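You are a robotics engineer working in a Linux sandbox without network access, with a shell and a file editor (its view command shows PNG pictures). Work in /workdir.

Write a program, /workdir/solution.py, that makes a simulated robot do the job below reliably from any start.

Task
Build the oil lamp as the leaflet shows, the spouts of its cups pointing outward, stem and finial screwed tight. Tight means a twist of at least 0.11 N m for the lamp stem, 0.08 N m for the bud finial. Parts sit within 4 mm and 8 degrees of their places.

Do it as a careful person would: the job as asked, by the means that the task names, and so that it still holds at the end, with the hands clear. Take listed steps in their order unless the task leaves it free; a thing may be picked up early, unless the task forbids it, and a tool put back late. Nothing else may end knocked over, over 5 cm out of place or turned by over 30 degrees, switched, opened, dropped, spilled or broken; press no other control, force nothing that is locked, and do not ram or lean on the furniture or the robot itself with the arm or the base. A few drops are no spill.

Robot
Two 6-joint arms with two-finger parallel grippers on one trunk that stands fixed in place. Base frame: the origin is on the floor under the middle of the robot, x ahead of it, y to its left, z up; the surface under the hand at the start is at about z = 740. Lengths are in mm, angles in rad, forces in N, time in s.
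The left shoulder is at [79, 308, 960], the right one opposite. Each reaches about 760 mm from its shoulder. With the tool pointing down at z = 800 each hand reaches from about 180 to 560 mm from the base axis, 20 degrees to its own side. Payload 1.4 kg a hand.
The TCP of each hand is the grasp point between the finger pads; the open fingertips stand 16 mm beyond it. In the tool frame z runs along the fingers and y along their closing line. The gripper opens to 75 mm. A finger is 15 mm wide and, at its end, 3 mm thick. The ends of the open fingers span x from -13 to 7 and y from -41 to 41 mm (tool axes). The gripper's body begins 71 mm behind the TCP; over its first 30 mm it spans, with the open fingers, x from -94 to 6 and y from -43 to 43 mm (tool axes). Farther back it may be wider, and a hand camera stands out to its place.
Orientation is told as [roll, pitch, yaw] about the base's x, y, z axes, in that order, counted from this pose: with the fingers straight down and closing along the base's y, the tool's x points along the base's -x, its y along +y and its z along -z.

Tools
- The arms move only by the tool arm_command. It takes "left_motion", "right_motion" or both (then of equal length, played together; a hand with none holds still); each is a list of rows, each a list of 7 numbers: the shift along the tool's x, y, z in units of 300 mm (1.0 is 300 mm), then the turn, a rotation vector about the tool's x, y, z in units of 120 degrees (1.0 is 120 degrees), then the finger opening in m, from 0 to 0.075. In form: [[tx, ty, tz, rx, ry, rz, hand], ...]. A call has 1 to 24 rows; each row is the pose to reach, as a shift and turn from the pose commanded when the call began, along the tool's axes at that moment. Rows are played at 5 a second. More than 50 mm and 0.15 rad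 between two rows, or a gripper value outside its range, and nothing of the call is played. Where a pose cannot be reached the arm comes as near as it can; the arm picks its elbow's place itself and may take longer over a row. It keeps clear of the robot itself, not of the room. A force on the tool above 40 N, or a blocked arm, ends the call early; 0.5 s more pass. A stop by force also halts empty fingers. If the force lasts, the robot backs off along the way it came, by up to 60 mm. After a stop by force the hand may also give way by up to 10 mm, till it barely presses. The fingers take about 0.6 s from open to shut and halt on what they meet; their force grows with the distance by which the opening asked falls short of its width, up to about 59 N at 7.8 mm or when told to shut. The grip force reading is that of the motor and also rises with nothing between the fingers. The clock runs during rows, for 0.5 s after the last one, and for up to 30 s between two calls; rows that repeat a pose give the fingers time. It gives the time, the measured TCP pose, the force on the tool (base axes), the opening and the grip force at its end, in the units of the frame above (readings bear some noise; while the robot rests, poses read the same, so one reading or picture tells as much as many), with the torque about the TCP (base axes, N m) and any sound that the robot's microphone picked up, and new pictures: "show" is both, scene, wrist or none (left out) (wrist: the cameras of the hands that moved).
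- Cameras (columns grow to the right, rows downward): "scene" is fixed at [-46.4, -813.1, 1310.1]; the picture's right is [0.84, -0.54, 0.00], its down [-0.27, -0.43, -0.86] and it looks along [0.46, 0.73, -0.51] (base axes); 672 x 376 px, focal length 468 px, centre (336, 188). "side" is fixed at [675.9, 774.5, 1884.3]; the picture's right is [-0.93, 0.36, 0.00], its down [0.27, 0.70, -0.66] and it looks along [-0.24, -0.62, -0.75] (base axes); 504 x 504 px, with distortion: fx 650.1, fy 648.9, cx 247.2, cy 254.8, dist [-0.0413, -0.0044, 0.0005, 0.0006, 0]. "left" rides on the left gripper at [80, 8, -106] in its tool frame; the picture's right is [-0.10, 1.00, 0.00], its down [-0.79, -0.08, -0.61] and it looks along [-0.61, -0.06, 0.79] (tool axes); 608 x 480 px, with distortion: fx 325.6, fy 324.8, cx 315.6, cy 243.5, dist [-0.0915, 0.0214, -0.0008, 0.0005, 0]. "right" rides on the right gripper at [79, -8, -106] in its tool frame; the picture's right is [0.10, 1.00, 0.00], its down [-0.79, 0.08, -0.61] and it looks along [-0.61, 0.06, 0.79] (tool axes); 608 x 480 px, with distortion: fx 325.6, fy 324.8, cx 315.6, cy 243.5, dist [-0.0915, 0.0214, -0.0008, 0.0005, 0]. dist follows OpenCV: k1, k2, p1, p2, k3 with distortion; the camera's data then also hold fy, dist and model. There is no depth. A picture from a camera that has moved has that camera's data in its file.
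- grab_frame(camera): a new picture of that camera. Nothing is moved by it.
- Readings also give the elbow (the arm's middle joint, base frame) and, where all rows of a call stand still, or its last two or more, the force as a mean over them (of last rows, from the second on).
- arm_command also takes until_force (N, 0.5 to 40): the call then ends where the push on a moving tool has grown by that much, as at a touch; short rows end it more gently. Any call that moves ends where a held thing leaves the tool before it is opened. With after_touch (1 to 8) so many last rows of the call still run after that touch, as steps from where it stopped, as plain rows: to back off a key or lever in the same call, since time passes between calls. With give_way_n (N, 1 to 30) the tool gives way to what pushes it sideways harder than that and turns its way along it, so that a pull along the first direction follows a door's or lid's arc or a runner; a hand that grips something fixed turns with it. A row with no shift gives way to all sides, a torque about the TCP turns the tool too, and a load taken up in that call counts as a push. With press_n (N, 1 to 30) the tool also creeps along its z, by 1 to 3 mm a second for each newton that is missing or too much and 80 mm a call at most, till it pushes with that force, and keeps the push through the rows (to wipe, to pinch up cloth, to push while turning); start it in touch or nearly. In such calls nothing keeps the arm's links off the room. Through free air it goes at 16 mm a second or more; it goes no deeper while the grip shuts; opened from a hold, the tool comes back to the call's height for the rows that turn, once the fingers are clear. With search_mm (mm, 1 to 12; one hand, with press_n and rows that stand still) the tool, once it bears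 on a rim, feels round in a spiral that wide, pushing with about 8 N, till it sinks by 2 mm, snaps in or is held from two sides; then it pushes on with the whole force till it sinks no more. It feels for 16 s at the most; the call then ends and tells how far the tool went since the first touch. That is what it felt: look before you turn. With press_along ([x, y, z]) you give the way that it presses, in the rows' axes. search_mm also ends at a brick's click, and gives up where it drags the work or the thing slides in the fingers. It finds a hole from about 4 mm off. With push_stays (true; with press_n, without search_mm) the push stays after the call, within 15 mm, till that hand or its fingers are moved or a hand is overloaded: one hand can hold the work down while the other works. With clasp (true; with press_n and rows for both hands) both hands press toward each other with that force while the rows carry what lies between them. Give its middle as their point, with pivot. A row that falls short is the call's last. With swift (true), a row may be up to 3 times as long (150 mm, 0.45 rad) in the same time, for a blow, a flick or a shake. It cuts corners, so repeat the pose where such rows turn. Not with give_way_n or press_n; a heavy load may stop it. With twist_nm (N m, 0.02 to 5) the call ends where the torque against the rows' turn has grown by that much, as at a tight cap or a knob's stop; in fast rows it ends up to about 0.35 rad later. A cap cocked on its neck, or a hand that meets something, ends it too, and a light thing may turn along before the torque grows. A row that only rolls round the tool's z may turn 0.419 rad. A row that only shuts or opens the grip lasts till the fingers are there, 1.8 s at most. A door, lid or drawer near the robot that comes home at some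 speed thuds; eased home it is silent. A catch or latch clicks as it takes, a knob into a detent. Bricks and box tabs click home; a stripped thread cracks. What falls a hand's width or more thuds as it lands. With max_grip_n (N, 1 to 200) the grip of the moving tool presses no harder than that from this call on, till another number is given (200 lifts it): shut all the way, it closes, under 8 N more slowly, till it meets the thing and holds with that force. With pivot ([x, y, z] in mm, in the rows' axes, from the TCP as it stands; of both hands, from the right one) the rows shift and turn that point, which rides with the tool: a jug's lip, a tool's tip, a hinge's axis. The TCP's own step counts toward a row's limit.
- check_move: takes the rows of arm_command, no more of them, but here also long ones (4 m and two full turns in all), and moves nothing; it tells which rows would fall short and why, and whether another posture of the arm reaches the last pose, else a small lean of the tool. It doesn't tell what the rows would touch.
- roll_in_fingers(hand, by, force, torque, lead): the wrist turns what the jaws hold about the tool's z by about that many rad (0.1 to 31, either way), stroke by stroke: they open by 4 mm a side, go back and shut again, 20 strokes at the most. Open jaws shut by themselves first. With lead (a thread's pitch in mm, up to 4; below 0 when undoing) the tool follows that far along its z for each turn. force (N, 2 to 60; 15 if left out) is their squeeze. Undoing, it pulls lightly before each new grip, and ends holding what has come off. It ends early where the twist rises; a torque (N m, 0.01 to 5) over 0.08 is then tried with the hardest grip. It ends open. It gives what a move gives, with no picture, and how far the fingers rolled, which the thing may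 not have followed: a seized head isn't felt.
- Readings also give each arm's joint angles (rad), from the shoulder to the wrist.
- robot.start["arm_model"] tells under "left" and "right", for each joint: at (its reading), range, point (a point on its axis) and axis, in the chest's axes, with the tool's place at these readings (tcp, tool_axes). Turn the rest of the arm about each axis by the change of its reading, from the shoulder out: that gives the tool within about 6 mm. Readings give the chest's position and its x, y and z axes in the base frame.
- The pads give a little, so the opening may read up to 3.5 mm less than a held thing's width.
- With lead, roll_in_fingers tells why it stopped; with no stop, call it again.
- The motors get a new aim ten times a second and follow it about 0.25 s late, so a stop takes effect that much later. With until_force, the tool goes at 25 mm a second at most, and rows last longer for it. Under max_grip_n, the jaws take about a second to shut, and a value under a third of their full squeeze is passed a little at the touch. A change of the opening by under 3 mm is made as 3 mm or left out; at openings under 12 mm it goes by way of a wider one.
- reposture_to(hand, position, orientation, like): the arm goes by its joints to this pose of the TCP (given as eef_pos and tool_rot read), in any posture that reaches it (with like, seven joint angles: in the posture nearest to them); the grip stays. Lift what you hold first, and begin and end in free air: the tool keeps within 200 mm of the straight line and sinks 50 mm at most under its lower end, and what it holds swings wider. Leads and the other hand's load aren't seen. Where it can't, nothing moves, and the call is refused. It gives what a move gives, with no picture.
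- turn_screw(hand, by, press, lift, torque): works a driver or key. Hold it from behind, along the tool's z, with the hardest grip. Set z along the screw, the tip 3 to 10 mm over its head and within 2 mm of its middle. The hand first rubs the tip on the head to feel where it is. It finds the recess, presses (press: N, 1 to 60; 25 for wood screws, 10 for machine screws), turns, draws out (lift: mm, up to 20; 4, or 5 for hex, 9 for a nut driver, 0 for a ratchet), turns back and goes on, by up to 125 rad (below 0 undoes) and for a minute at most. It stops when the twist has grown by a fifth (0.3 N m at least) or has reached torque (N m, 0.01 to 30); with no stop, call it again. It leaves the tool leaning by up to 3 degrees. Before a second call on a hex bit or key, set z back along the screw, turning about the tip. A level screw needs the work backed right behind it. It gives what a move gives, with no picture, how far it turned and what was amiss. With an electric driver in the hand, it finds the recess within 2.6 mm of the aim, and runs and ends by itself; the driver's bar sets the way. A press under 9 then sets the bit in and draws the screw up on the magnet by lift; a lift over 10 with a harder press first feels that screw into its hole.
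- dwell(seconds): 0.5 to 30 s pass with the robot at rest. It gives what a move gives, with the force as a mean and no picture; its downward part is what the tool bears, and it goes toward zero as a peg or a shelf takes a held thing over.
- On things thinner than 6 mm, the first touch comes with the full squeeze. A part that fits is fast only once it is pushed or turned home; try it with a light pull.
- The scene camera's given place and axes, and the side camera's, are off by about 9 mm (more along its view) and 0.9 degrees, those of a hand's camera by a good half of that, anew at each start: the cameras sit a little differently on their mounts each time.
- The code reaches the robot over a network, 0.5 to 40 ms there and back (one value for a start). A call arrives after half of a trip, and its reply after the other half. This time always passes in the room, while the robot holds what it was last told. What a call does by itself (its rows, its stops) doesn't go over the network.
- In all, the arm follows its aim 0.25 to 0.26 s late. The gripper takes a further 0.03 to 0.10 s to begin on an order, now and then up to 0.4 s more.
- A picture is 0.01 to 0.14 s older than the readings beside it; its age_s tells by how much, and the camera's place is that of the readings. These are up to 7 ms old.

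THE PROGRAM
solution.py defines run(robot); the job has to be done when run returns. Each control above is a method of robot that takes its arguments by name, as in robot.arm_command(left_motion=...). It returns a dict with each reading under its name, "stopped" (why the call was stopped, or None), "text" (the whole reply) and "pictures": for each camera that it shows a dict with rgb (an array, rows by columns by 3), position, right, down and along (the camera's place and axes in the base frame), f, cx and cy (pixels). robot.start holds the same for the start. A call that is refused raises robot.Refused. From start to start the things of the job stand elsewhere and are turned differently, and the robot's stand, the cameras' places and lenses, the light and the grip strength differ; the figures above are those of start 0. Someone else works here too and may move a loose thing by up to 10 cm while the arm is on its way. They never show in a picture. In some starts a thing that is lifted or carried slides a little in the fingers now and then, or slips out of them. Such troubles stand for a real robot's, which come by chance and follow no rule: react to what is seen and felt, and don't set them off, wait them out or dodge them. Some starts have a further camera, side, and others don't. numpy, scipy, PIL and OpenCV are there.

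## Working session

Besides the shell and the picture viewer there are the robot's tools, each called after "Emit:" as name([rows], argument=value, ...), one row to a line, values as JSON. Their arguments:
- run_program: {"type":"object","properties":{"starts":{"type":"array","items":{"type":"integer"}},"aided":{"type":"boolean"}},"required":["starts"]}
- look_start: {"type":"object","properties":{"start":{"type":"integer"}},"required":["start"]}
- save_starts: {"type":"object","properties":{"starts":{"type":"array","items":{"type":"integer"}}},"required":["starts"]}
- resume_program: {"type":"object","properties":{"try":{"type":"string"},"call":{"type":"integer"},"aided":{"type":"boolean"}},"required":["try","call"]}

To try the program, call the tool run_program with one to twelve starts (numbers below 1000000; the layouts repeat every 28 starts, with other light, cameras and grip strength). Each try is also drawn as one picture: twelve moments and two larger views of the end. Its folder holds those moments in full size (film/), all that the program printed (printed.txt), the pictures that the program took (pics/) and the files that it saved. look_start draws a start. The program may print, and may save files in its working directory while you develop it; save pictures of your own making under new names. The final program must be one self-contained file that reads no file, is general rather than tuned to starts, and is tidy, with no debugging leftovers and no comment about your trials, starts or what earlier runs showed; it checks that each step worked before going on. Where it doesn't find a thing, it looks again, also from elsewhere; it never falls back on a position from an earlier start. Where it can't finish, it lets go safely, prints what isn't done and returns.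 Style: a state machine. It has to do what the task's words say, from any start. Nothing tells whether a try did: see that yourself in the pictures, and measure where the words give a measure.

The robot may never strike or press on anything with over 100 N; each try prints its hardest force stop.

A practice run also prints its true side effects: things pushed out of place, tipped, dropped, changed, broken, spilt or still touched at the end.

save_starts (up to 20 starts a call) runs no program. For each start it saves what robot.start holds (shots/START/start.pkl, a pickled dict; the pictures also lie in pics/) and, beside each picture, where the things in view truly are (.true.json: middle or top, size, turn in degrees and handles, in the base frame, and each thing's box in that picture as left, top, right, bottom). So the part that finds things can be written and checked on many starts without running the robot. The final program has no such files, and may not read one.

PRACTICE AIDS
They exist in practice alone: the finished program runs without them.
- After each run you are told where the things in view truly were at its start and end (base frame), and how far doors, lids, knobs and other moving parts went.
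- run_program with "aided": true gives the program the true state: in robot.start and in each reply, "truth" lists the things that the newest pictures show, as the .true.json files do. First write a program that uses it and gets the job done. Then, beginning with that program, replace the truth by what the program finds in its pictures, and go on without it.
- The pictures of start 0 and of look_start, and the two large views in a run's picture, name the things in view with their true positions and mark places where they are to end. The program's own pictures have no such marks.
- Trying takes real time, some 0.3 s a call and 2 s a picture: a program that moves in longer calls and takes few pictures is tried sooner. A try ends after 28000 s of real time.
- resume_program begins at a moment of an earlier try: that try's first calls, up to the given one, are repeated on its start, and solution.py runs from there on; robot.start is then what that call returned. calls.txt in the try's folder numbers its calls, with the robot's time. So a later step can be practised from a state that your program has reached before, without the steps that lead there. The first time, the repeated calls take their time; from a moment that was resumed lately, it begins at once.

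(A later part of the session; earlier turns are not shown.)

```bash
cd /workdir; cat src/60_handling* src/27_kinds* src/25_parts*
```

```text
# ---------------------------------------------------------------------------------------------
# Picking up and setting down
# ---------------------------------------------------------------------------------------------

PLAY = 14.0
DETOUR = 2.0
PLAIN = 0.55
HEADROOM = 65.0

Grasp = namedtuple("Grasp", "cost hand part pose width")


class Handling(Looking):
    """Takes parts up, and lays them elsewhere till a hand can hold them as their fitting needs."""

    def neighbours(self, part):
        """Shapes that may hide some of a loose or held part."""
        return self.bench.lamp_shapes() + [(other.kind.shape, other.pose) for other in self.bench.loose
                                           if other is not part and norm(other.middle - part.middle) < 110]

    def examine(self, view, part):
        """Looks closely at a loose part, which may have been mistaken or moved; gives what lies there."""
        others = self.bench.shapes(part)
        found = self.judge(view, part.kind, part.pose, others, 6)
        note("examine", view, [(part.kind.shape, found.pose)], part.kind.name, found.merit, step_of(inv(part.pose) @ found.pose))  #DEV
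        self.bench.loose.remove(part)
        if found.merit < (SEEN if part.kind is ARMS else PLAIN):
            unknown = view.materials.hidden | grown(view.silhouette(others), 3)
            expected = view.silhouette([(part.kind.shape, part.pose)])
            metal = grown(grown(view.materials.metal & ~unknown, -1), 1) & grown(expected, 50)
            pieces = [blob for blob in blobs(metal, 60) if (blob & expected).any()]
            other = pieces and self.recognise(view, np.any(pieces, 0), unknown, others, True)
            if other: note("anew", view, [(other.kind.shape, other.pose)], other.kind.name, other.merit, other.middle, lean_of(other.pose) / DEG)  #DEV
            if other and other.merit > found.merit + 0.04:
                found = other
        if found.merit < SEEN:
            raise Interrupted(f"the {part.kind.name} is not where it was")
        self.enlist(found)
        return found

    def refind(self, view, part):
        """Corrects the pose of a part that is about to be gripped."""
        if part not in self.bench.loose:
            return self.see_lamp(view, 3)
        modes = upright_freedom(part.pose, part.kind.shape.centre, 1.5, [0.015, 0.015, 0.03])
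        found = fit(view, part.kind.shape, part.pose, modes, self.neighbours(part), 2)
        note("refind", view, [(part.kind.shape, found.pose)], part.kind.name, found.score, found.count, step_of(inv(part.pose) @ found.pose))  #DEV
        if found.score < SEEN - 0.05:
            raise Interrupted(f"the {part.kind.name} is not where it was")
        part.pose = found.pose

    def tool_for(self, grasp, back=0):
        return self.bench.pose_of(grasp.part) @ grasp.pose @ shift(0, 0, -back)

    def approach(self, grasp):
        """Brings the open fingers to just before a part, and gives the view from there."""
        grasp.hand.asked = min(grasp.width + PLAY + 12, OPEN)
        self.travel(grasp.hand, self.tool_for(grasp, 42), hold=2)
        return grasp.hand.look()

    def close_on(self, grasp):
        hand = grasp.hand
        hand.asked = min(grasp.width + PLAY, OPEN)
        hand.line(self.tool_for(grasp, 18), 12, hold=2)
        self.refind(hand.look(), grasp.part)
        hand.line(self.tool_for(grasp, 8), 5)
        hand.line(self.tool_for(grasp, -1.2), 4, touching=True)
        note("at grasp", None, [], step_of(inv(self.tool_for(grasp)) @ hand.tool), hand.reading("contact_force"))  #DEV
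        self.shut(grasp)

    def shut(self, grasp):
        opening = grasp.hand.grip(0)
        note("grip", None, [], opening)  #DEV
        if not grasp.width - 5 < opening < grasp.width + 9:
            raise Interrupted(f"the fingers missed the {grasp.part.kind.name}")

    def lift(self, grasp):
        """Takes up what the fingers have closed on, and looks how it sits in them."""
        hand, part = grasp.hand, grasp.part
        held = inv(hand.tool) @ part.pose
        hand.part, hand.width, hand.held = part, grasp.width, shift(0, -apply(held, grasp.pose[:3, 3])[1], 0) @ held
        self.bench.loose.remove(part)
        hand.line(shift(0, 0, max(32, part.kind.depth + 8)) @ hand.tool, 8, hold=2)
        self.check_grip(hand)
        self.see_held(hand.look())

    def see_held(self, view):
        """Finds how the part sits in the fingers, even if it has slid."""
        hand = view.hand
        part, shape = hand.part, hand.part.kind.shape
        part.pose, pad = view.tool @ hand.held, inv(hand.held) @ shift(0, 0, 8)
        others = self.neighbours(part)
        found = fit(view, shape, part.pose, freedom([1.5, 0.7, 1.5], [0.02, 0.04, 0.03], pad), others, 2)
        wide = fit(view, shape, part.pose, freedom([4, 1, 4], [0.04, 0.2, 0.06], pad), others, 3)
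        found = wide if wide.score > found.score + 0.04 else found
        note("held", view, [(shape, found.pose)], found.score, wide.score, found.count, step_of(inv(part.pose @ pad) @ found.pose @ pad))  #DEV
        hand.held, hand.match = inv(view.tool) @ found.pose, found.score

    def let_go(self, hand):
        """Opens the fingers and draws them back."""
        hand.part = None
        hand.grip(max(hand.asked, hand.reading("opening") + PLAY + 2))
        hand.sync()
        hand.line(hand.tool @ shift(0, 0, -42), 10, hold=2)

    def pick_efforts(self, part, obstacles):
        """Cost of each hand, hold and roll for taking up a part."""
        kind = part.kind
        tools, openings = part.pose @ kind.grasps, kind.widths[:, None] + PLAY
        return np.array([effort(hand, tools, openings, obstacles) for hand in self.hands]) + kind.roll_costs

    def fitting_efforts(self, kind, bench):
        """Cost of each hand, hold and roll for bringing a part to the best of the free seats."""
        seats = np.array([bench.seat_pose(kind, seat) for seat in bench.free_seats(kind)])
        tools, obstacles = seats[:, None, None] @ kind.grasps, bench.obstacles()
        costs = np.array([effort(hand, tools, kind.widths[:, None] + PLAY, obstacles, HEADROOM).min(0)
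                          for hand in self.hands])
        return (costs.min(-1, keepdims=True) if kind.round else costs) + kind.hold_costs[:, None]

    def best_grasp(self, parts, costs):
        """The cheapest of the grasps whose costs are given for each part, hand, hold and roll."""
        which, side, hold, roll = np.unravel_index(costs.argmin(), costs.shape)
        kind = parts[which].kind
        return Grasp(costs.min(), self.hands[side], parts[which], kind.grasps[hold, roll], kind.widths[hold])

    def free_spots(self, kind, obstacles):
        """Places on the board with room for a part."""
        size = norm(kind.shape.points[:, :2] - kind.shape.centre[:2]).max()
        spots = apply(self.bench.board, np.mgrid[-150:151:10, -360:361:10, :1].reshape(3, -1).T)
        spots = spots[self.bench.on_board(spots, size + 8) & (norm(spots - self.bench.site) > 125 + size)]
        room = obstacles.tree.query(spots + 12 * Z)[0] - size
        return thinned(spots[np.argsort(-room)[:(room > 16).sum()]], 50)

    def crowding(self, kind, poses, obstacles):
        """Cost of resting poses that leave little room round the part."""
        points = apply(poses, kind.balls[::2, :3])
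        room = obstacles.tree.query(points, distance_upper_bound=40)[0].min(-1)
        fits = (room > 14) & self.bench.on_board(points, 6).all(-1)
        return np.where(fits, 0.3 * (1 - np.minimum(room, 40) / 40), np.inf)

    def roadmap(self, part, fitting):
        """Values of resting poses and of holds, given what each hand and hold costs in fitting the part.

        Gives the poses (spot, rest, direction), the cost that is left from each, and the cost that is
        left for each hand and hold where the part is set down at least once more.
        """
        kind, obstacles = part.kind, self.bench.obstacles(part, later=True)
        rests = kind.rests[:1] if kind is CUPS else kind.rests
        poses = kind.resting(DIRECTIONS[None] @ rests[:, None], self.free_spots(kind, obstacles)[:, None, None])
        costs = np.stack([effort(hand, poses[..., None, :, :] @ kind.holds, kind.widths + PLAY, obstacles)
                          for hand in self.hands], -2)
        if kind is not ARMS:
            costs[:, 0] = costs[:, 0].min(1, keepdims=True)
        crowding = self.crowding(kind, poses, obstacles)
        onward = np.full(fitting.shape, np.inf)
        for _ in range(4):
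            left = crowding + (costs + np.minimum(fitting, onward)).min((-1, -2))
            onward = DETOUR + (costs + left[..., None, None]).min((0, 1, 2), initial=np.inf)
        return poses, left, onward

    def set_down(self, hand, fitting):
        """Puts the held part where it serves best for what is still to be done with it."""
        part, kind, obstacles = hand.part, hand.part.kind, self.bench.obstacles(later=True)
        poses, left, _ = self.roadmap(part, fitting)
        spots = apply(poses, kind.shape.centre)[..., None, :] * [1, 1, 0] + BOARD * Z
        rolls = np.zeros(1) if kind is ARMS else np.array([0.5, -0.5]) * np.pi - heading(inv(hand.held)[:3, 1])
        as_held = DIRECTIONS[:, None] @ frame((hand.tool @ hand.held)[:3, :3])
        for turns in (frame(poses[..., None, :3, :3]) @ spin(rolls), as_held):
            poses = kind.resting(turns, spots)
            tools = poses @ inv(hand.held)
            costs = effort(hand, tools, hand.width + PLAY, obstacles) + np.minimum(left, 20)[..., None]
            costs += self.crowding(kind, poses, obstacles) + norm(tools[..., :3, 3] - hand.tool[:3, 3]) / 2000
            if np.isfinite(costs).any():
                break
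        else:
            raise Interrupted(f"no room to set the {kind.name} down")
        best = np.unravel_index(costs.argmin(), costs.shape)
        pose = poses[best]
        note("set down", None, [], kind.name, hand.name, pose[:3, 3], lean_of(pose) / DEG, costs[best], left[best[:-1]], len(poses))  #DEV
        self.travel(hand, shift(0, 0, 28) @ tools[best])
        self.see_held(hand.look())
        hand.line(shift(0, 0, -5) @ pose @ inv(hand.held), 5, hold=2, touching=True)
        self.check_grip(hand)
        part.pose = hand.tool @ hand.held
        note("down", None, [], step_of(inv(pose) @ part.pose), hand.reading("contact_force"))  #DEV
        self.bench.loose.append(part)
        self.let_go(hand)
        self.examine(hand.look(), part)

DOWN = np.diag([-1.0, 1.0, -1.0, 1.0])
ROLLS = np.arange(-180, 180, 15) * DEG


def standing(place):
    """Pose of the base on the board, from its place (x, y, turn)."""
    return shift(place * [1, 1, 0] + BOARD * Z) @ spin(place[..., 2])


def place_of(pose):
    return np.r_[apply(pose, 70 * Z)[:2], heading(pose[:3, 0])]


def hold(point, pitch, beyond):
    """Tool pose in a part's frame, leaning toward -x, with the fingertips so far beyond the point.

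    The camera is on the tool's lower side where the pitch (in degrees) is above 0, else on its upper side.
    """
    return shift(point) @ spin(np.pi * (pitch < 0)) @ turn(-pitch * DEG * Y) @ DOWN @ shift(1.5, 0, beyond - 16)


def holds_above(point, width, drop, pitches):
    """Holds whose lowest fingertip corner stays that far under the point: (pose, width, cost in fitting)."""
    return [(hold(point, p, min(drop, (drop - 6.3 * abs(np.sin(p * DEG))) / np.cos(p * DEG))), width, (p / 25) ** 2)
            for p in pitches]


def holds_across(point, width, pitches):
    """Holds on a part that lies on its side; the steeper ones serve only to lay it elsewhere."""
    return [(hold(point, side * p, 6.5), width, 1.5 if p < 50 else np.inf) for p in pitches for side in (1, -1)]


def pan_holds():
    """Holds across an arm's pan, for an arm that lies on its side."""
    return [(shift(PEG_AT, 0, 4.6) @ spin(way * np.pi / 2) @ hold((0, 0, 0), side * p, 7), 22, 2.5 if p < 50 else np.inf)
            for p in (32, 39, 46, 62, 78, 100) for side in (1, -1) for way in (1, -1)]


def tipped(*leans):
    return turn(np.multiply.outer(leans, Y) * DEG)


class Kind:
    """A kind of part: its seats on the lamp, how it may lie, and the holds that the fingers can take on it.

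    From the mouth of its seat the part's tip sinks by depth, of which thread is screwed; below home it is in.
    Rests are the turns in which it can be set down, and falls those in which it may be found besides.
    Rolls are the turns of a hold round the part's axis, with their costs; without them the part is round.
    """

    def __init__(self, name, shape, holds, seats=(), depth=0, thread=0, tip=(0, 0, 0), rests=(), falls=(), rolls=None):
        self.name, self.shape = name, shape
        self.seats, self.rests, self.falls = (np.reshape(poses, (-1, 4, 4)) for poses in (seats, rests, falls))
        self.count, self.depth, self.thread, self.tip = len(self.seats), depth, thread, np.array(tip, float)
        self.home = min(thread + 3, (thread + depth) / 2)
        self.holds, self.widths, self.hold_costs = map(np.array, zip(*holds))
        self.round = rolls is None
        self.rolls, self.roll_costs = (ROLLS, 0 * ROLLS) if self.round else map(np.array, rolls)
        self.grasps = spin(self.rolls)[None] @ self.holds[:, None]
        self.balls = np.insert(thinned(shape.skin, 10), 3, 4, axis=1)

    def tip_offset(self, pose):
        """How far the tip is from its place, for a pose in the seat's frame."""
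        return apply(pose, self.tip) - self.tip

    def resting(self, turns, spots):
        """Poses with these turns in which the part's middle is over the spots and it touches their level."""
        lowest = (turns[..., 2, :3] @ self.shape.points.T).min(-1)
        middle = apply(turns, self.shape.centre)
        return shift(spots - middle * [1, 1, 0] - lowest[..., None] * Z) @ turns


PITCHES, STEEP, ACROSS = (0, 5, 10, 15, 20, 25, 30, 38), (0, 8, 16, 24, 32, 42), (40, 44, 48, 70, 90, 110)
BASES = Kind("base", BASE, holds_above((0, 0, 70), 60, 8, PITCHES + (46,)))
ARMS = Kind("arm", ARM, holds_above((5.5, 0, 6), 8.2, 4.5, PITCHES + (46,)) + pan_holds(),
            spin(SLOTS) @ shift(SLOT_RADIUS, 0, HUB_TOP), 15.4, tip=(0, 0, -15.5),
            rests=[*tipped(-2.5) @ turn(np.outer([1, -1], X) * 78.5 * DEG), *tipped(-10)], rolls=([0.0], [0.0]))
COLLARS = Kind("collar", COLLAR, holds_above((0, 0, 14), 25, 7.5, PITCHES + (-15, -30, 46)), shift(0, 0, 86.8), 26.2,
               rests=tipped(0), falls=tipped(180))
STEMS = Kind("stem", STEM, holds_above((0, 0, 29), 23.6, 10, STEEP) + holds_across((0, 0, 29), 23.6, ACROSS),
             shift(0, 0, 102.8), 10.2, 4, rests=tipped(0, 92.7))
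CUPS = Kind("cup", CUP,
            holds_above((0, 0, 24), 42, 11, PITCHES + (-15, -30, -38)) + holds_across((0, 0, 23), 42, (48, 65, 90)),
            ARMS.seats @ ON_PEG, 8.6, rests=tipped(0, 62),
            falls=[*tipped(62) @ spin(np.array([-45, 45, -100, 100, 180]) * DEG), *tipped(180)],
            rolls=(ROLLS, 0.3 * np.sin(ROLLS) ** 2 + 8 * np.sin(ROLLS) ** 8))
DISHES = Kind("dish", DISH, holds_above((0, 0, 18), 18.3, 11, PITCHES + (-15, -30, 46)), shift(0, 0, 160), 32.8,
              rests=tipped(0), falls=tipped(165))
FINIALS = Kind("finial", FINIAL, holds_above((0, 0, 17), 22, 13, STEEP) + holds_across((0, 0, 21), 22, ACROSS),
               shift(0, 0, 184), 8.6, 5.5, rests=tipped(0, 90))
LEAFLET_ORDER = (ARMS, COLLARS, STEMS, CUPS, DISHES, FINIALS)


@functools.lru_cache(64)
def gripper_balls(opening):
    """Balls (x, y, z, radius) that fill the gripper, its camera and the wrist."""
    balls = []
    for z in (14, 8, 1, -8, -19, -32, -47, -58):
        _, front, back, thick, relief = (np.interp(z, FINGER[:, 0], column) for column in FINGER.T)
        radius = max(thick / 2, 2)
        count = int((front - back) / (2 * radius + 4)) + 1
        for x, r in np.linspace([front - radius, radius], [back + min(radius, 4), min(radius, 4)], count + 1):
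            balls += [(x, side * (opening / 2 + relief + r), z, r) for side in (1, -1)]
    balls += [(x, y, -87, 20) for x in (-76, -44, -12) for y in (-36, 0, 36)]
    balls += [(-44, 0, -125, 36), (-44, 0, -180, 38), (-44, 0, -235, 50), (15, 0, -120, 14), (48, 0, -120, 14),
              (87, 0, -116, 21)]
    return np.array(balls)

# ---------------------------------------------------------------------------------------------
# The lamp's parts and the gripper
# ---------------------------------------------------------------------------------------------

TABLE, BOARD = 740.0, 749.0
HUB_TOP, SLOT_RADIUS, STUD_TOP = 78.2, 19.5, 113.0
PEG_AT, PAN_TOP, PEG_TOP = 72.3, 5.6, 14.2
SLOTS = np.arange(5) * 72 * DEG
ON_PEG = shift(PEG_AT, 0, PAN_TOP - 0.6)

# Sections of a finger: z, front x, back x, thickness, and how far it stands back from the pad.
FINGER = np.array([(-61.85, 6.04, -90, 21.7, 4.2), (-47.1, 6.67, -61.1, 19.4, 2.95), (-10.7, 6.11, -29.75, 6.65, 1.05),
                   (2.77, 6.48, -16.46, 4.95, 0), (16, 6.24, -4.38, 2.77, 0)])


def base_shape():
    body = lathe([(0, 0), (62, 0), (62, 8.9), (21, 26), (12.5, 40), (12.5, 42), (15.8, 45), (15.8, 48), (12, 52),
                  (12, 61.2), (30, 61.2), (30, HUB_TOP), (11, HUB_TOP), (11, 86.8), (3.1, 86.8),
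                  (3.1, STUD_TOP), (0, STUD_TOP)], 48)
    mouths = [apply(spin(angle), rectangle(14.85, 25.05, 4.12, HUB_TOP + 0.01)) for angle in SLOTS]
    return Shape([body], [(mouth[i - 1], mouth[i]) for mouth in mouths for i in range(4)], crease=60)


def arm_shape():
    """The origin is where the tenon meets the shoulder, and x runs out to the peg."""
    bar = ribbon([(-4.7, 4.1), (7.5, 4.1), (10.5, 4.1), (13.6, 3.9), (16.7, 2.9), (19.4, 1), (21.3, -1.3), (23, -4),
                  (24.8, -7), (27.3, -10.7), (30.4, -14.2), (34.2, -17.2), (38.5, -19.1), (43, -20), (47.8, -20.2),
                  (52.5, -19.6), (57, -18.2), (61.2, -16.2), (64.9, -13.3), (68.2, -9.7), (70.6, -5.9),
                  (71.6, -2.5), (71.6, 3.6)], 8.15, 8.15)
    scroll = lathe([(4.2, -4.1), (7.6, -4.1), (7.6, 4.1), (4.2, 4.1), (4.2, -4.1)], 20)
    return Shape([bar, (apply(shift(47.3, 0, -10) @ turn(X * np.pi / 2), scroll[0]), scroll[1]),
                  lathe([(0, 1.6), (5, 1.6), (11, 3.6), (11, PAN_TOP), (0, PAN_TOP)], 24, (PEG_AT, 0, 0)),
                  block(PEG_AT - 3.25, PEG_AT + 3.25, 3.25, PAN_TOP, PEG_TOP), block(-4.7, 4.9, 3.9, -15.5, 0.5)])


def cup_shape():
    """The spout points along x."""
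    angles = np.r_[np.arange(-40, 40, 5), np.arange(40, 320, 10)] * DEG
    spout = 7.5 * np.exp(-(wrap(angles) / (17.6 * DEG)) ** 2)
    profile = [(0.01, 0, 0), (10.75, 0, 0), (10.75, 8.2, 0), (20.25, 18.1, 0.36), (21, 27, 1), (19.3, 27, 1),
               (18.55, 19.1, 0.36), (14, 15, 0), (0.01, 15, 0)]
    return Shape([loft([(r + part * spout)[:, None] * toward(angles) + z * Z for r, z, part in profile])])


def finger_shape(opening):
    points, faces = loft([np.array([[back, 0, z], [front, 0, z], [front, thick, z], [back, min(thick, 6), z]])
                          + Y * (opening / 2 + relief) for z, front, back, thick, relief in FINGER], cap=True)
    return Shape([(points, faces), (points * [1, -1, 1], faces[:, ::-1])], crease=60, brass=False)


BASE, ARM, CUP = base_shape(), arm_shape(), cup_shape()
COLLAR = Shape([lathe([(4.3, 0), (26.2, 0), (26.2, 2.7), (12.9, 5.4), (12.2, 16), (4.3, 16), (4.3, 0)])])
DISH = Shape([lathe([(3.25, 0), (24, 0), (42, 10.7), (42, 12.6), (25, 2.9), (9.4, 2.9), (9, 24), (3.25, 24),
                     (3.25, 0)], 48)])
STEM = Shape([lathe([(0, 0), (12.9, 0), (12.9, 14.1), (8, 17.7), (11.8, 28), (11.8, 30.3), (6.9, 46.1), (6.8, 51.1),
                     (10.9, 54), (10.9, 57.2), (2.6, 57.2), (2.6, 88.8), (1.8, 89.7), (0, 89.7)], 24)])
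FINIAL = Shape([lathe([(0, 0), (11, 0), (11, 10.9), (6.4, 13.2), (6.4, 14.6), (10.8, 22.3), (10.8, 25.2), (0.3, 43),
                       (0, 43)], 24)])
# The room that the finished lamp takes above its foot, however it is turned.
CROWN = Shape([lathe([(12, 54), (75, 54), (103, 80), (120, 111), (71, 111), (71, 92), (26, 92), (13, 103), (13, 160),
                      (42, 172), (9, 184), (0, 193)])])
```

```bash
cd /workdir; cat src/30_vision* src/20_mesh* | head -360
```

```text
# ---------------------------------------------------------------------------------------------
# Matching meshes to pictures
# ---------------------------------------------------------------------------------------------

Fit = namedtuple("Fit", "pose score information count")
Materials = namedtuple("Materials", "felt white metal hidden")


class View:
    """A picture with its camera model and the camera's pose."""

    def __init__(self, picture, pose=None):
        self.rgb = picture["rgb"]
        self.size = np.array(self.rgb.shape[1::-1])
        self.focal = np.array([picture["f"], picture.get("fy", picture["f"])])
        self.middle = np.array([picture["cx"], picture["cy"]]) - 0.5
        self.dist = np.array(picture.get("dist", np.zeros(5)), float)
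        axes = Rotation.from_matrix(np.c_[picture["right"], picture["down"], picture["along"]])
        self.given = frame(axes.as_matrix(), picture["position"])
        self.pose = self.given if pose is None else pose
        self.blockers = []
        self.last_row = self.size[1]
        colour = self.rgb.astype(np.float32)
        soft = cv2.GaussianBlur(colour, (0, 0), 0.7)
        self.red, self.yellow = (np.log((soft[..., k] + 10) / (soft[..., k + 1] + 10)) for k in (0, 1))
        self.light = soft[..., 1]
        yellow = np.minimum(self.yellow + 0.5 * np.clip((self.light - 205) / 30, 0, 1), 0.5)
        self.features = np.dstack([cv2.GaussianBlur(16 * np.sqrt(colour + 8), (0, 0), 0.7), 130 * yellow])

    def pixels(self, local):
        """Pixels of points given in the camera's frame."""
        depth = np.maximum(local[..., 2], 1)
        x, y = local[..., 0] / depth, local[..., 1] / depth
        k1, k2, p1, p2, k3 = self.dist
        r = np.minimum(x * x + y * y, 4)
        gain = 1 + r * (k1 + r * (k2 + r * k3))
        return np.stack([x * gain + 2 * p1 * x * y + p2 * (r + 2 * x * x),
                         y * gain + 2 * p2 * x * y + p1 * (r + 2 * y * y)], -1) * self.focal + self.middle

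    def project(self, points):
        return self.pixels(apply(inv(self.pose), points))

    def inside(self, pixels, margin=4):
        return (pixels > margin).all(-1) & (pixels < [self.size[0] - 1 - margin, self.last_row - 1 - margin]).all(-1)

    def on_plane(self, pixels, z):
        """Where the rays through these pixels meet a level plane."""
        matrix = np.r_[np.c_[np.diag(self.focal), self.middle], [Z]]
        flat = cv2.undistortPoints(np.array(pixels, float).reshape(-1, 1, 2), matrix, self.dist)[:, 0]
        rays = np.c_[flat, np.ones(len(flat))] @ self.pose[:3, :3].T
        return self.pose[:3, 3] + rays * (z - self.pose[2, 3]) / np.minimum(rays[:, 2:], -0.02)

    def silhouette(self, shapes):
        """Mask of the pixels that these (shape, pose) cover."""
        mask = np.zeros(self.light.shape, np.uint8)
        for shape, pose in shapes:
            local = apply(inv(self.pose) @ pose, shape.points)
            facing = shape.normals @ apply(inv(pose), self.pose[:3, 3]) > shape.levels
            faces = shape.faces[facing & (local[shape.faces, 2] > 20).all(1)]
            for corners in np.round(4 * self.pixels(local)).clip(-1e5, 1e5).astype(np.int32)[faces]:
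                cv2.fillConvexPoly(mask, corners, 1, shift=2)
        return mask > 0

    def materials(self):
        felt = (self.red > 0.27) & (self.yellow < 0.1) & (self.light > 35)
        yellow = self.yellow - (np.median(self.yellow[felt]) + 0.02 if felt.sum() > 5000 else 0)
        hidden = grown(self.silhouette(self.blockers), 4)
        hidden[self.last_row:] = True
        white = (self.light > 150) & (yellow < 0.13) & (self.red < 0.13)
        brass = ((yellow > 0.33) | (yellow - self.red > 0.15) & (yellow > 0.2)) & (self.light > 40)
        metal = grown(grown(brass | (self.light > 190) & (self.red < 0.1), 2), -2)
        return Materials(*(mask & ~hidden for mask in (felt, white, metal)), hidden)

    def ground_of(self, mask, z, stride=3):
        """Points on a level plane that the mask's pixels show."""
        pixels = np.argwhere(mask[::stride, ::stride])[:, ::-1] * stride
        return self.on_plane(pixels, z) if len(pixels) else np.zeros((0, 3))

    def sample(self, mask, points):
        """The mask's values where these points show; False outside the picture."""
        pixels = self.project(points)
        columns, rows = np.round(pixels.clip(0, self.size - 1)).astype(int).T
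        return mask[rows, columns] & self.inside(pixels)


def grown(mask, pixels):
    disc = cv2.getStructuringElement(cv2.MORPH_ELLIPSE, (2 * abs(pixels) + 1,) * 2)
    return (cv2.dilate if pixels > 0 else cv2.erode)(mask.astype(np.uint8), disc) > 0


def blobs(mask, least):
    """The mask's connected pieces of at least so many pixels, the largest first."""
    _, labels, stats, _ = cv2.connectedComponentsWithStats(mask.astype(np.uint8))
    return [labels == k + 1 for k in np.argsort(-stats[1:, 4]) if stats[k + 1, 4] >= least]


class Contour:
    """The edges that a view should show of a shape, or of a rigid group of (shape, pose), and those it does show."""

    def __init__(self, view, body, pose, others=(), spacing=3):
        self.view, self.local = view, inv(view.pose) @ pose
        members = [(body, np.eye(4))] if isinstance(body, Shape) else body
        eye = inv(self.local)[:3, 3]
        outlines = [(place, *shape.outline(apply(inv(place), eye), spacing / view.focal[0])) for shape, place in members]
        points = np.concatenate([apply(place, points) for place, points, _, _ in outlines])
        along = np.concatenate([along @ place[:3, :3].T for place, _, along, _ in outlines])
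        outward = np.concatenate([outward @ place[:3, :3].T for place, _, _, outward in outlines])
        seen = apply(self.local, points)
        keep = (seen[:, 2] > 20) & view.inside(view.pixels(seen))
        for shape, place in [*members, *((other, inv(pose) @ place) for other, place in [*view.blockers, *others])]:
            back = inv(place)
            keep[keep] = ~shape.hides(apply(back, eye), apply(back, points[keep]))
        if len(members) == 1: self.src = (members[0][0].src[0][keep], members[0][0].src[1][keep])  #DEV
        self.points, self.seen = points[keep], seen[keep]
        self.pixels = view.pixels(self.seen)
        self.normals = unit(self.motion(along[keep])) @ [[0, -1], [1, 0]]
        side = (self.motion(outward[keep]) * self.normals).sum(1)
        self.normals[side < 0] *= -1
        self.rim = (side != 0) & members[0][0].brass

    def __len__(self):
        return len(self.points)

    def motion(self, directions):
        return (self.view.pixels(self.seen + 0.01 * directions @ self.local[:3, :3].T) - self.pixels) / 0.01

    def jacobian(self):
        """Pixels across the edge for each unit of a small step of the shape."""
        slide = np.stack([(self.motion(axis) * self.normals).sum(1) for axis in (X, Y, Z)], 1)
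        return np.c_[slide, np.cross(self.points, slide)]

    def edges(self, reach):
        """Offsets and weights of the picture's edges across the contour; brass ending counts most."""
        offsets = np.arange(-reach - 0.5, reach + 0.75, 0.5)
        grid = self.pixels[:, None] + offsets[:, None] * self.normals[:, None]
        sideways = (self.normals @ [[0, 1], [-1, 0]])[:, None]
        values = sum(cv2.remap(self.view.features, (grid + k * sideways).astype(np.float32), None,
                               cv2.INTER_LINEAR, borderMode=cv2.BORDER_REPLICATE) for k in (-1.2, 0, 1.2)) / 3
        slope = values[:, 2:] - values[:, :-2]
        fading = np.maximum(-slope[..., 3], 0) * self.rim[:, None]
        strength = np.hypot(norm(slope[..., :3]), fading)
        a, b, c, fading = strength[:, :-2], strength[:, 1:-1], strength[:, 2:], fading[:, 1:-1]
        peak = (b > a) & (b >= c)
        offsets = offsets[2:-2] + 0.25 * peak * (a - c) / np.minimum(a - 2 * b + c, -1e-6)
        plain = np.where(self.rim[:, None], 0.6, 1)
        weights = peak * b * b / (b * b + 100) * (plain + (1 - plain) * fading ** 2 / (fading ** 2 + 64))
        best = np.argsort(-weights, 1)[:, :max(4, int(0.8 * reach))]
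        return np.take_along_axis(offsets, best, 1), np.take_along_axis(weights, best, 1)


def nearest_edges(offsets, weights, guess, blur):
    """Expected offset of each contour point, and how far it can be trusted."""
    likely = weights * np.exp(-0.5 * ((offsets - guess[:, None]) / blur) ** 2)
    total = likely.sum(1)
    trust = total / (total + 0.15) * np.minimum(2 * likely.max(1) + 0.2, 1)
    return (likely * offsets).sum(1) / (total + 1e-9), 0.3 * trust / blur ** 2


def agreement(offsets, weights, guess=0, blur=0.8):
    return (weights * np.exp(-0.5 * ((offsets - np.reshape(guess, (-1, 1))) / blur) ** 2)).max(1)


def search(contour, modes):
    """Best mix of the modes for a contour, by a swarm that narrows step by step."""
    effect = contour.jacobian() @ modes
    reach = float(np.clip(np.ceil(2.5 * norm(effect).max()), 5, 45))
    offsets, weights = (part.astype(np.float32) for part in contour.edges(reach))
    grid = np.arange(-reach, reach + 0.1, 0.25, dtype=np.float32)
    rows = np.arange(len(effect), dtype=np.int32) * len(grid)
    size = modes.shape[1]
    shake = np.linalg.cholesky(np.linalg.inv(effect.T @ effect / len(effect) + 4 * np.eye(size)))
    swarm = RNG.normal(size=(min(3000, 40 * 3 ** size), size))
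    for blur, keep, children in ((2.0, 80, 10), (1.4, 50, 10), (1.0, 25, 14), (0.8, 8, 25), (0.7, 1, 0)):
        table = (weights[..., None] * np.exp(-0.5 * ((offsets[..., None] - grid) / blur) ** 2)).max(1)
        table[:, [0, -1]] = 0
        for spread in (0.5, 0.35):
            moved = swarm.astype(np.float32) @ effect.T.astype(np.float32)
            cells = np.clip((moved + reach) * 4 + 0.5, 0, len(grid) - 1).astype(np.int32) + rows
            merit = table.ravel()[cells].mean(1) - 0.004 * (swarm ** 2).sum(1)
            swarm = swarm[np.argsort(-merit)[:keep]]
            jitter = RNG.normal(size=(len(swarm) * children, size)) @ shake.T * blur * spread
            swarm = np.concatenate([swarm, np.repeat(swarm, children, 0) + jitter])
    return swarm[0]


def fit(view, body, guess, modes, others=(), searches=1):
    """Pose of a body near a guess, where modes (see freedom) tell how far off the guess may be."""
    mix = np.zeros(modes.shape[1])
    for attempt in range(searches):
        contour = Contour(view, body, guess @ nudge(modes @ mix), others, 4)
        if len(contour) >= 10:
            mix += search(contour, modes / 2 ** attempt) / 2 ** attempt
    for blur in (1.2, 0.9, 0.7):
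        contour = Contour(view, body, guess @ nudge(modes @ mix), others)
        if len(contour) < 10:
            return Fit(guess, 0.0, np.zeros((6, 6)), 0)
        offsets, weights = contour.edges(4)
        jacobian = contour.jacobian()
        effect, change = jacobian @ modes, np.zeros(len(mix))
        for _ in range(6):
            wanted, trust = nearest_edges(offsets, weights, effect @ change, blur)
            change = np.linalg.solve((effect.T * trust) @ effect + np.eye(len(mix)), effect.T @ (trust * wanted) - mix)
        mix += change
    score = agreement(offsets, weights, effect @ change).mean()
    return Fit(guess @ nudge(modes @ mix), score, (jacobian.T * trust) @ jacobian, len(contour))



def overlay(view, points, spacing, poses, evidence, blob):
    """Slides the outline of points, in each pose, to where it covers the most evidence round a blob.

    Gives the poses, moved level, and the evidence that each covers.
    """
    middles = apply(poses, points.mean(0))
    cell = 1.25 * spacing * view.focal[0] / apply(inv(view.pose), middles[0])[2]
    pixels, centres = view.project(apply(poses, points)), view.project(middles)
    reach = int(abs(pixels - centres[:, None]).max() / cell) + 1
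    field = np.pad(cv2.resize(evidence, None, fx=1 / cell, fy=1 / cell, interpolation=cv2.INTER_AREA), reach + 2)
    left, top, width, height = (np.array(cv2.boundingRect(blob.astype(np.uint8))) / cell).astype(int)
    field = field[top:top + height + 2 * reach + 5, left:left + width + 2 * reach + 5]
    moved, merits = [], []
    for pose, middle, cells in zip(poses, middles, np.round((pixels - centres[:, None]) / cell).astype(int) + reach):
        outline = np.zeros((2 * reach + 1,) * 2, np.float32)
        outline[cells[:, 1], cells[:, 0]] = 1
        _, merit, _, place = cv2.minMaxLoc(cv2.matchTemplate(field, outline, cv2.TM_CCORR))
        moved.append(shift(view.on_plane((np.add(place, [left, top]) - 1.5) * cell, middle[2])[0] - middle) @ pose)
        merits.append(merit * cell ** 2)
    return np.array(moved), np.array(merits)

# ---------------------------------------------------------------------------------------------
# Meshes
# ---------------------------------------------------------------------------------------------

def loft(rings, cap=False):
    """Skin over rings of points that run counter-clockwise as seen from the last ring."""
    rings = np.asarray(rings, float)
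    count, size = rings.shape[:2]
    i, j = np.mgrid[:count - 1, :size]
    a, b = i * size + j, i * size + (j + 1) % size
    faces = [np.stack(corners, -1).reshape(-1, 3) for corners in ((a, b, b + size), (a, b + size, a + size))]
    if cap:
        k = np.arange(1, size - 1)
        faces += [np.c_[0 * k, k + 1, k], np.c_[0 * k, k, k + 1] + (count - 1) * size]
    return rings.reshape(-1, 3), np.concatenate(faces)


def lathe(profile, sides=32, at=(0, 0, 0)):
    """Turned body from a profile of (radius, height)."""
    around = toward(np.arange(sides) * 2 * np.pi / sides)
    return loft([max(r, 0.01) * around + z * Z + at for r, z in profile])


def rectangle(x0, x1, half_width, z):
    return np.array([[x0, -half_width, z], [x1, -half_width, z], [x1, half_width, z], [x0, half_width, z]])


def block(x0, x1, half_width, z0, z1):
    return loft([rectangle(x0, x1, half_width, z0), rectangle(x0, x1, half_width, z1)], cap=True)


def ribbon(path, thickness, width):
    """Bar of rectangular section along a path in the xz plane."""
    path = np.insert(np.asarray(path, float), 1, 0, axis=1)
    across = np.cross(unit(np.gradient(path, axis=0)), Y) * np.reshape(thickness, (-1, 1)) / 2
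    side = Y * width / 2
    return loft(np.stack([path - across - side, path - across + side,
                          path + across + side, path + across - side], 1), cap=True)


def thinned(points, spacing):
    return points[np.unique(np.round(points / spacing), axis=0, return_index=True)[1]]


class Shape:
    """Triangle mesh that tells which of its edges show from a viewpoint."""

    def __init__(self, meshes, lines=(), crease=55, brass=True):
        starts = np.cumsum([0] + [len(points) for points, _ in meshes])
        self.points = np.concatenate([points for points, _ in meshes])
        self.faces = np.concatenate([faces + start for (_, faces), start in zip(meshes, starts)])
        self.lines = np.array(lines, float).reshape(-1, 2, 3)
        self.brass = brass
        self.centre = (self.points.min(0) + self.points.max(0)) / 2
        self.radius = norm(self.points - self.centre).max()
        corners = self.points[self.faces]
        self.normals = unit(np.cross(corners[:, 1] - corners[:, 0], corners[:, 2] - corners[:, 0]))
        self.levels = (self.normals * corners[:, 0]).sum(1)
        edges = np.sort(np.stack([self.faces, np.roll(self.faces, -1, 1)], -1).reshape(-1, 2), 1)
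        order = np.lexsort(edges.T)
        shared = np.flatnonzero((np.diff(edges[order], axis=0) == 0).all(1))
        sides = np.c_[order[shared], order[shared + 1]] // 3
        bend = np.prod(self.normals[sides], axis=1).sum(1)
        bent = bend < 0.9999
        self.edges, self.sides = edges[order[shared[bent]]], sides[bent]
        self.sharp = bend[bent] < np.cos(crease * DEG)

    def scatter(self, spacing):
        """Points about that far apart all over the surface."""
        corners = self.points[self.faces]
        area = norm(np.cross(corners[:, 1] - corners[:, 0], corners[:, 2] - corners[:, 0]))
        faces = RNG.choice(len(area), int(4 * area.sum() / spacing ** 2), p=area / area.sum())
        points = np.r_[self.points, (RNG.dirichlet([1, 1, 1], len(faces))[..., None] * corners[faces]).sum(1)]
        return thinned(points, spacing)

    def skin(self):
        return self.scatter(4 if self.radius < 150 else 10)

    def fine_skin(self):
        return self.scatter(2)

    def outline(self, eye, spacing):
        """Points on silhouettes and creases, the edges' directions, and silhouettes' outward normals."""
        a, b = (self.normals @ eye > self.levels)[self.sides].T
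        shown = np.flatnonzero((a != b) | (a & self.sharp))
        ends = np.concatenate([self.points[self.edges[shown]], self.lines])
        outward = np.concatenate([self.normals[self.sides[shown]].sum(1) * (a != b)[shown, None],
                                  np.zeros((len(self.lines), 3))])
        along, ray = ends[:, 1] - ends[:, 0], ends.mean(1) - eye
        size = norm(np.cross(along, ray)) / (ray * ray).sum(1) / spacing
        total = np.cumsum(size)
        marks = np.arange(0.5, total[-1])
        i = np.searchsorted(total, marks)
        part = 1 - (total[i] - marks) / size[i]
        self.src = (np.r_[shown, -1 - np.arange(len(self.lines))][i], part)  #DEV
        return ends[i, 0] + along[i] * part[:, None], unit(along[i]), outward[i]

    def hides(self, eye, points, depth=0.35):
        """Which of the points lie behind the mesh."""
        hidden = norm(np.cross(unit(points - eye), self.centre - eye)) < self.radius
        if hidden.any():
            facing = self.normals @ eye > self.levels
            corners = (self.points[self.faces[facing]] - eye).astype(np.float32)
            rays = (points[hidden] - eye).astype(np.float32)
            hit = rays @ self.normals[facing].T.astype(np.float32) < (
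                self.levels[facing] - self.normals[facing] @ eye - depth).astype(np.float32)
            for i in range(3):
                hit &= rays @ np.cross(corners[:, i], corners[:, (i + 1) % 3]).T <= 0
            hidden[hidden] = hit.any(1)
        return hidden
```

```bash
cd /workdir; cat src/10_geometry.py src/15_dev.py tmp/devsol.py tools/build.py; grep -n "screwed\|stroke\|tighten" runs/035_start5/out.txt | cut -c1-260
```

```text
"""Builds the five-armed brass oil lamp.

The hand cameras find the parts by matching meshes to the edges in their pictures. The same
matching calibrates both arms, and lines a held part up with its place. Lengths are in mm,
angles in rad; poses are 4x4 matrices in the robot's base frame unless they are named otherwise.
"""
import contextlib
import copy
import functools
from collections import namedtuple

import cv2
import numpy as np
from scipy.optimize import least_squares
from scipy.sparse.csgraph import dijkstra
from scipy.spatial import cKDTree
from scipy.spatial.transform import Rotation

RNG = np.random.default_rng(1)
X, Y, Z = np.eye(3)
DEG = np.pi / 180


# ---------------------------------------------------------------------------------------------
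# Geometry
# ---------------------------------------------------------------------------------------------

def norm(v):
    return np.linalg.norm(v, axis=-1)


def unit(v):
    return v / (norm(v)[..., None] + 1e-12)


def wrap(angle, period=2 * np.pi):
    return (angle + period / 2) % period - period / 2


def heading(v):
    return np.arctan2(v[..., 1], v[..., 0])


def toward(angle):
    return np.stack([np.cos(angle), np.sin(angle), np.zeros_like(angle)], -1)


def frame(rotation=np.eye(3), position=(0, 0, 0)):
    rotation, position = np.asarray(rotation), np.asarray(position)
    pose = np.zeros(np.broadcast_shapes(rotation.shape[:-2], position.shape[:-1]) + (4, 4))
    pose[..., :3, :3], pose[..., :3, 3], pose[..., 3, 3] = rotation, position, 1
    return pose


def shift(*offset):
    return frame(position=offset[0] if len(offset) == 1 else offset)


def turn(vector, about=(0, 0, 0)):
    """Rotation by a rotation vector round a point."""
    rotation = Rotation.from_rotvec(np.reshape(vector, (-1, 3))).as_matrix().reshape(*np.shape(vector), 3)
    return frame(rotation, about - rotation @ np.asarray(about, float))


def spin(angle):
    return turn(np.multiply.outer(angle, Z))


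def inv(pose):
    back = np.swapaxes(pose[..., :3, :3], -1, -2)
    return frame(back, -(back @ pose[..., :3, 3:])[..., 0])


def apply(pose, points):
    return np.asarray(points) @ np.swapaxes(pose[..., :3, :3], -1, -2) + (
        pose[..., None, :3, 3] if pose.ndim > 2 and np.ndim(points) > 1 else pose[..., :3, 3])


def nudge(step):
    """Pose of a small step: a shift and a rotation vector."""
    step = np.asarray(step, float)
    return frame(Rotation.from_rotvec(step[..., 3:]).as_matrix(), step[..., :3])


def step_of(pose):
    return np.concatenate([pose[..., :3, 3], Rotation.from_matrix(pose[..., :3, :3]).as_rotvec()], -1)


def lean_of(pose):
    """Angle between a pose's z axis and the vertical."""
    return np.arccos(np.clip(pose[..., 2, 2], -1, 1))


def freedom(shifts, turns, axes=np.eye(4)):
    """Likely small steps of a body (6 x n): along and round the given axes, in the body's frame."""
    rotation, origin = axes[:3, :3], axes[:3, 3]
    basis = np.block([[rotation, np.cross(origin, rotation.T).T], [np.zeros((3, 3)), rotation]])
    size = np.r_[np.broadcast_to(shifts, 3), np.broadcast_to(turns, 3)]
    return (basis * size)[:, size > 0]


NOTES = []  #DEV
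def note(tag, view, items, *values):  #DEV
    import pickle, time  #DEV
    np.set_printoptions(precision=2, suppress=True, linewidth=200)  #DEV
    def text(v):  #DEV
        if isinstance(v, np.ndarray) and v.shape == (6,): return f"{v[:3]}{v[3:] / DEG}".replace("  ", " ")  #DEV
        return f"{v:.2f}" if isinstance(v, (float, np.floating)) else str([int(x) for x in v]) if isinstance(v, list) and v and isinstance(v[0], np.integer) else str(v)  #DEV
    mark = ""  #DEV
    if view is not None:  #DEV
        mark = f"#{len(NOTES)}"; NOTES.append(0)  #DEV
        names = {id(v): k for k, v in globals().items() if isinstance(v, Shape)}  #DEV
        pic = dict(jpg=cv2.imencode(".jpg", view.rgb, [cv2.IMWRITE_JPEG_QUALITY, 97, cv2.IMWRITE_JPEG_SAMPLING_FACTOR, cv2.IMWRITE_JPEG_SAMPLING_FACTOR_444])[1], f=view.focal[0], fy=view.focal[1], cx=view.middle[0] + .5, cy=view.middle[1] + .5, dist=view.dist, right=view.given[:3, 0], down=view.given[:3, 1], along=view.given[:3, 2], position=view.given[:3, 3])  #DEV
        with open("notes.pkl", "ab") as f: pickle.dump(dict(tag=tag, pic=pic, pose=view.pose, tool=view.tool, joints=view.joints, opening=view.opening, items=[(names.get(id(s)), M) for s, M in items]), f)  #DEV
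    print(f"{time.process_time():.0f}s {tag}{mark}", *map(text, values))  #DEV
import sys,traceback; sys.path.insert(0,'/workdir/dev')
from ex import *
def run(robot):
    sys.stdout=open('out.txt','w',buffering=1); t0=time.time(); b=None
    try: b=Builder(robot); b.run()
    except Exception: print(traceback.format_exc())
    print('REAL',time.time()-t0)
    if robot.start.get('truth') is not None: verdict(robot)
import glob,sys,re
src=''.join(open(f).read() for f in sorted(glob.glob('/workdir/src/*.py')))
open('/workdir/dev/lamp.py','w').write(src)
if 'final' in sys.argv:
    out=''.join(l for l in src.splitlines(True) if not l.rstrip().endswith('#DEV'))
    open('/workdir/solution.py','w').write(out.rstrip()+'\n')
54:21s stroke base right 3.04 0.00 1.00
143:25s stroke arm right 3.61 3.90 1.00
179:30s stroke arm right 3.67 8.36 1.00
219:33s stroke arm right 3.77 3.88 1.00
379:52s STATE tighten
380:52s stroke stem right 3.01 0.38 1.00
387:56s screwed 2.57 [ 0.83 -0.66 0.14][0.63 0.63 0.01] [0.3, -0.17, 0.04] [3.8, 2.4, 0.9] {}
391:58s screwed 1.93 [-0.43 -0.63 0.02][0.1 0.08 0.04] [0.16, -0.08, 0.05] [4.8, 2.7, 0.9] {}
395:60s screwed 1.49 [ 0.36 0.68 -0.24][ 0.03 -0.03 -0.08] [0.39, -0.3, 0.03] [3.8, 1.5, 1.1] {}
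399:63s screwed 0.91 [-0.4 -0.02 0.01][-0.04 0.05 -0. ] [0.14, -0.14, 0.06] [4.2, 2.0, 1.4] {}
403:66s screwed 0.24 [0.15 0.13 0.06][-0.04 -0.06 0.03] [-0.07, 0.22, 0.06] [6.6, 4.1, 1.6] {}
407:68s screwed -0.38 [ 0.04 -0.44 -0.15][ 0.03 -0.02 -0.04] [0.26, -0.2, 0.07] [5.0, 2.2, 1.7] {}
411:71s screwed -0.80 [0.28 0.49 0.33][-0.02 0.03 -5.07] [0.08, -0.07, 0.53] [4.4, 2.3, 1.4] {}
415:74s screwed -0.94 [ 2.55 -1.22 0.38][ 0.02 -0.16 -17.14] [0.09, -0.13, 0.61] [5.2, 3.5, 0.7] {}
537:81s stroke stem right 3.01 1.20 1.00
902:118s STATE tighten
903:118s stroke finial right 4.66 16.57 0.73
909:121s screwed 4.99 [-3.13 1.56 -0.92][ 0.3  0.81 -0.15] [0.05, 0.0, 0.05] [-4.1, -5.7, -0.4] {}
913:123s screwed 4.76 [ 0.64 -0.39 0.2 ][0.05 0.09 0.05] [-0.01, 0.02, 0.08] [-4.9, -4.2, 0.5] {}
917:125s screwed 4.41 [-0.16 0.28 -0.19][ 0.03 -0.01 -0.02] [-0.05, 0.16, 0.05] [-4.0, -5.5, 0.6] {}
921:127s screwed 4.12 [-0.7  0.27 -0.11][-0.04 0.06 -0.11] [-0.12, 0.13, 0.04] [-3.9, -4.2, 0.1] {}
925:129s screwed 3.74 [ 0.4 -0.24 0.14][-0.  -0.02 0.03] [-0.31, 0.35, 0.07] [-3.4, -2.8, 0.6] {}
929:131s screwed 3.42 [ 0.57 -0.08 0.05][0.01 0.01 0.07] [0.0, 0.08, 0.05] [-2.0, -3.2, 0.4] {}
933:133s screwed 3.05 [ 0.06 -0.15 -0.09][ 0.  -0.03 0. ] [-0.03, 0.24, 0.06] [-4.3, -4.9, -0.4] {}
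937:135s screwed 2.69 [-0.06 0.19 0.24][-0.02 0.05 -0. ] [-0.24, 0.35, 0.03] [-3.4, -4.2, 0.2] {}
941:137s screwed 2.38 [-0.88 0.37 0.05][-0.01 0.02 -0.12] [-0.09, 0.03, 0.08] [-5.1, -4.6, 0.3] {}
945:139s screwed 2.03 [ 0.81 -0.61 0.01][-0.04 -0.04 0.07] [-0.22, 0.41, 0.07] [-3.6, -2.8, 1.1] {}
949:141s screwed 1.59 [-0.78 0.58 -0.02][-0.  0.  -0.04] [-0.07, 0.23, 0.07] [-3.3, -3.9, 0.6] {}
953:143s screwed 1.27 [ 0.69 -0.81 -0.01][-0.01 -0.03 0.03] [-0.15, 0.32, 0.1] [-2.6, -4.7, -0.7] {}
957:145s screwed 0.91 [ 0.13 -0.05 -0.02][-0.01 0.03 0.01] [-0.22, 0.35, 0.08] [-3.9, -5.0, -0.3] {}
961:148s screwed 0.65 [-0.01 0.2 -0.15][-0.  -0.03 -0. ] [-0.15, 0.41, 0.12] [-3.6, -3.1, 0.9] {}
965:150s screwed 0.38 [0.09 0.05 0.07][ 0.01 -0.02 -0.02] [-0.19, 0.31, 0.04] [-4.0, -4.9, 0.9] {}
969:153s screwed -0.10 [0.17 0.1 0.1 ][-0.01 0.02 0.02] [-0.08, 0.33, 0.05] [-3.5, -4.9, -0.5] {}
973:155s screwed -0.21 [-0.18 -0.02 -0.15][ 0.02 -0.05 -0.04] [-0.06, 0.23, 0.05] [-4.0, -4.7, -1.0] {}
977:157s screwed -0.57 [-0.4  0.13 0.08][-0.  -0.01 -0.07] [-0.25, 0.37, 0.09] [-2.9, -3.4, -0.2] {}
981:159s screwed -0.88 [ 1.05 -0.78 0.42][-0.05 0.04 -4.47] [0.15, -0.07, 0.61] [-5.1, -4.8, 0.3] {}
985:161s screwed -0.77 [ 5.59 -3.58 -0.38][-0.04 -0.24 4.44] [-0.07, 0.03, 0.6] [-4.3, -4.6, -0.5] {}
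989:163s screwed -0.98 [ 0.14 -1.14 -0.48][ 0.03 -0.42 11.2 ] [-0.01, 0.02, 0.61] [-4.4, -5.4, 1.1] {}
990:tighten: out of reach
1007:166s STATE tighten
1008:167s stroke finial right 4.36 16.29 0.80
1014:169s screwed -1.36 [ 4.01 -5.73 0.93][ 0.29 0.94 -9.64] [0.04, 0.17, 0.51] [-2.2, -4.3, 0.4] {}
1018:170s screwed -1.20 [ 6.99 -5.11 0.52][-0.02 0.05 -3.43] [-0.11, 0.09, 0.57] [-4.0, -3.7, 0.7] {}
1022:172s screwed -1.33 [ 5.04 -4.27 -0.52][ 0.01 -0.04 10.39] [-0.03, 0.02, 0.59] [-3.8, -4.6, -0.1] {}
1023:tighten: out of reach
1040:174s STATE tighten
1041:174s stroke finial right 4.48 16.37 0.77
1047:176s screwed -1.39 [ 6.94 -3.93 -0.95][0.39 0.5 3.39] [0.28, -0.11, 0.62] [-4.7, -5.7, 0.3] {}
1051:178s screwed -1.38 [ 6.51 -6.2 -0.37][ -0.01 -0.1 -29.6 ] [0.11, 0.05, 0.58] [-3.2, -5.3, -0.3] {}
1052:tighten: out of reach
1069:182s STATE tighten
1070:182s stroke finial right 4.54 16.61 0.77
1076:184s screwed -1.68 [12.37 3.32 -0.48][ -0.16  1.04 -10.45] [0.05, 0.02, 0.59] [-4.3, -4.5, 0.9] {}
1077:tighten: out of reach
1094:187s STATE tighten
1095:187s stroke finial right 4.35 16.59 0.80
1101:190s screwed -1.36 [7.5 1.43 0.05][-0.13 1.16 19.79] [0.1, 0.0, 0.6] [-4.1, -5.3, -0.6] {}
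1102:tighten: out of reach
1119:194s STATE tighten
1120:195s stroke finial right 4.26 16.90 0.83
1125:tighten: the lamp is not where it was
```

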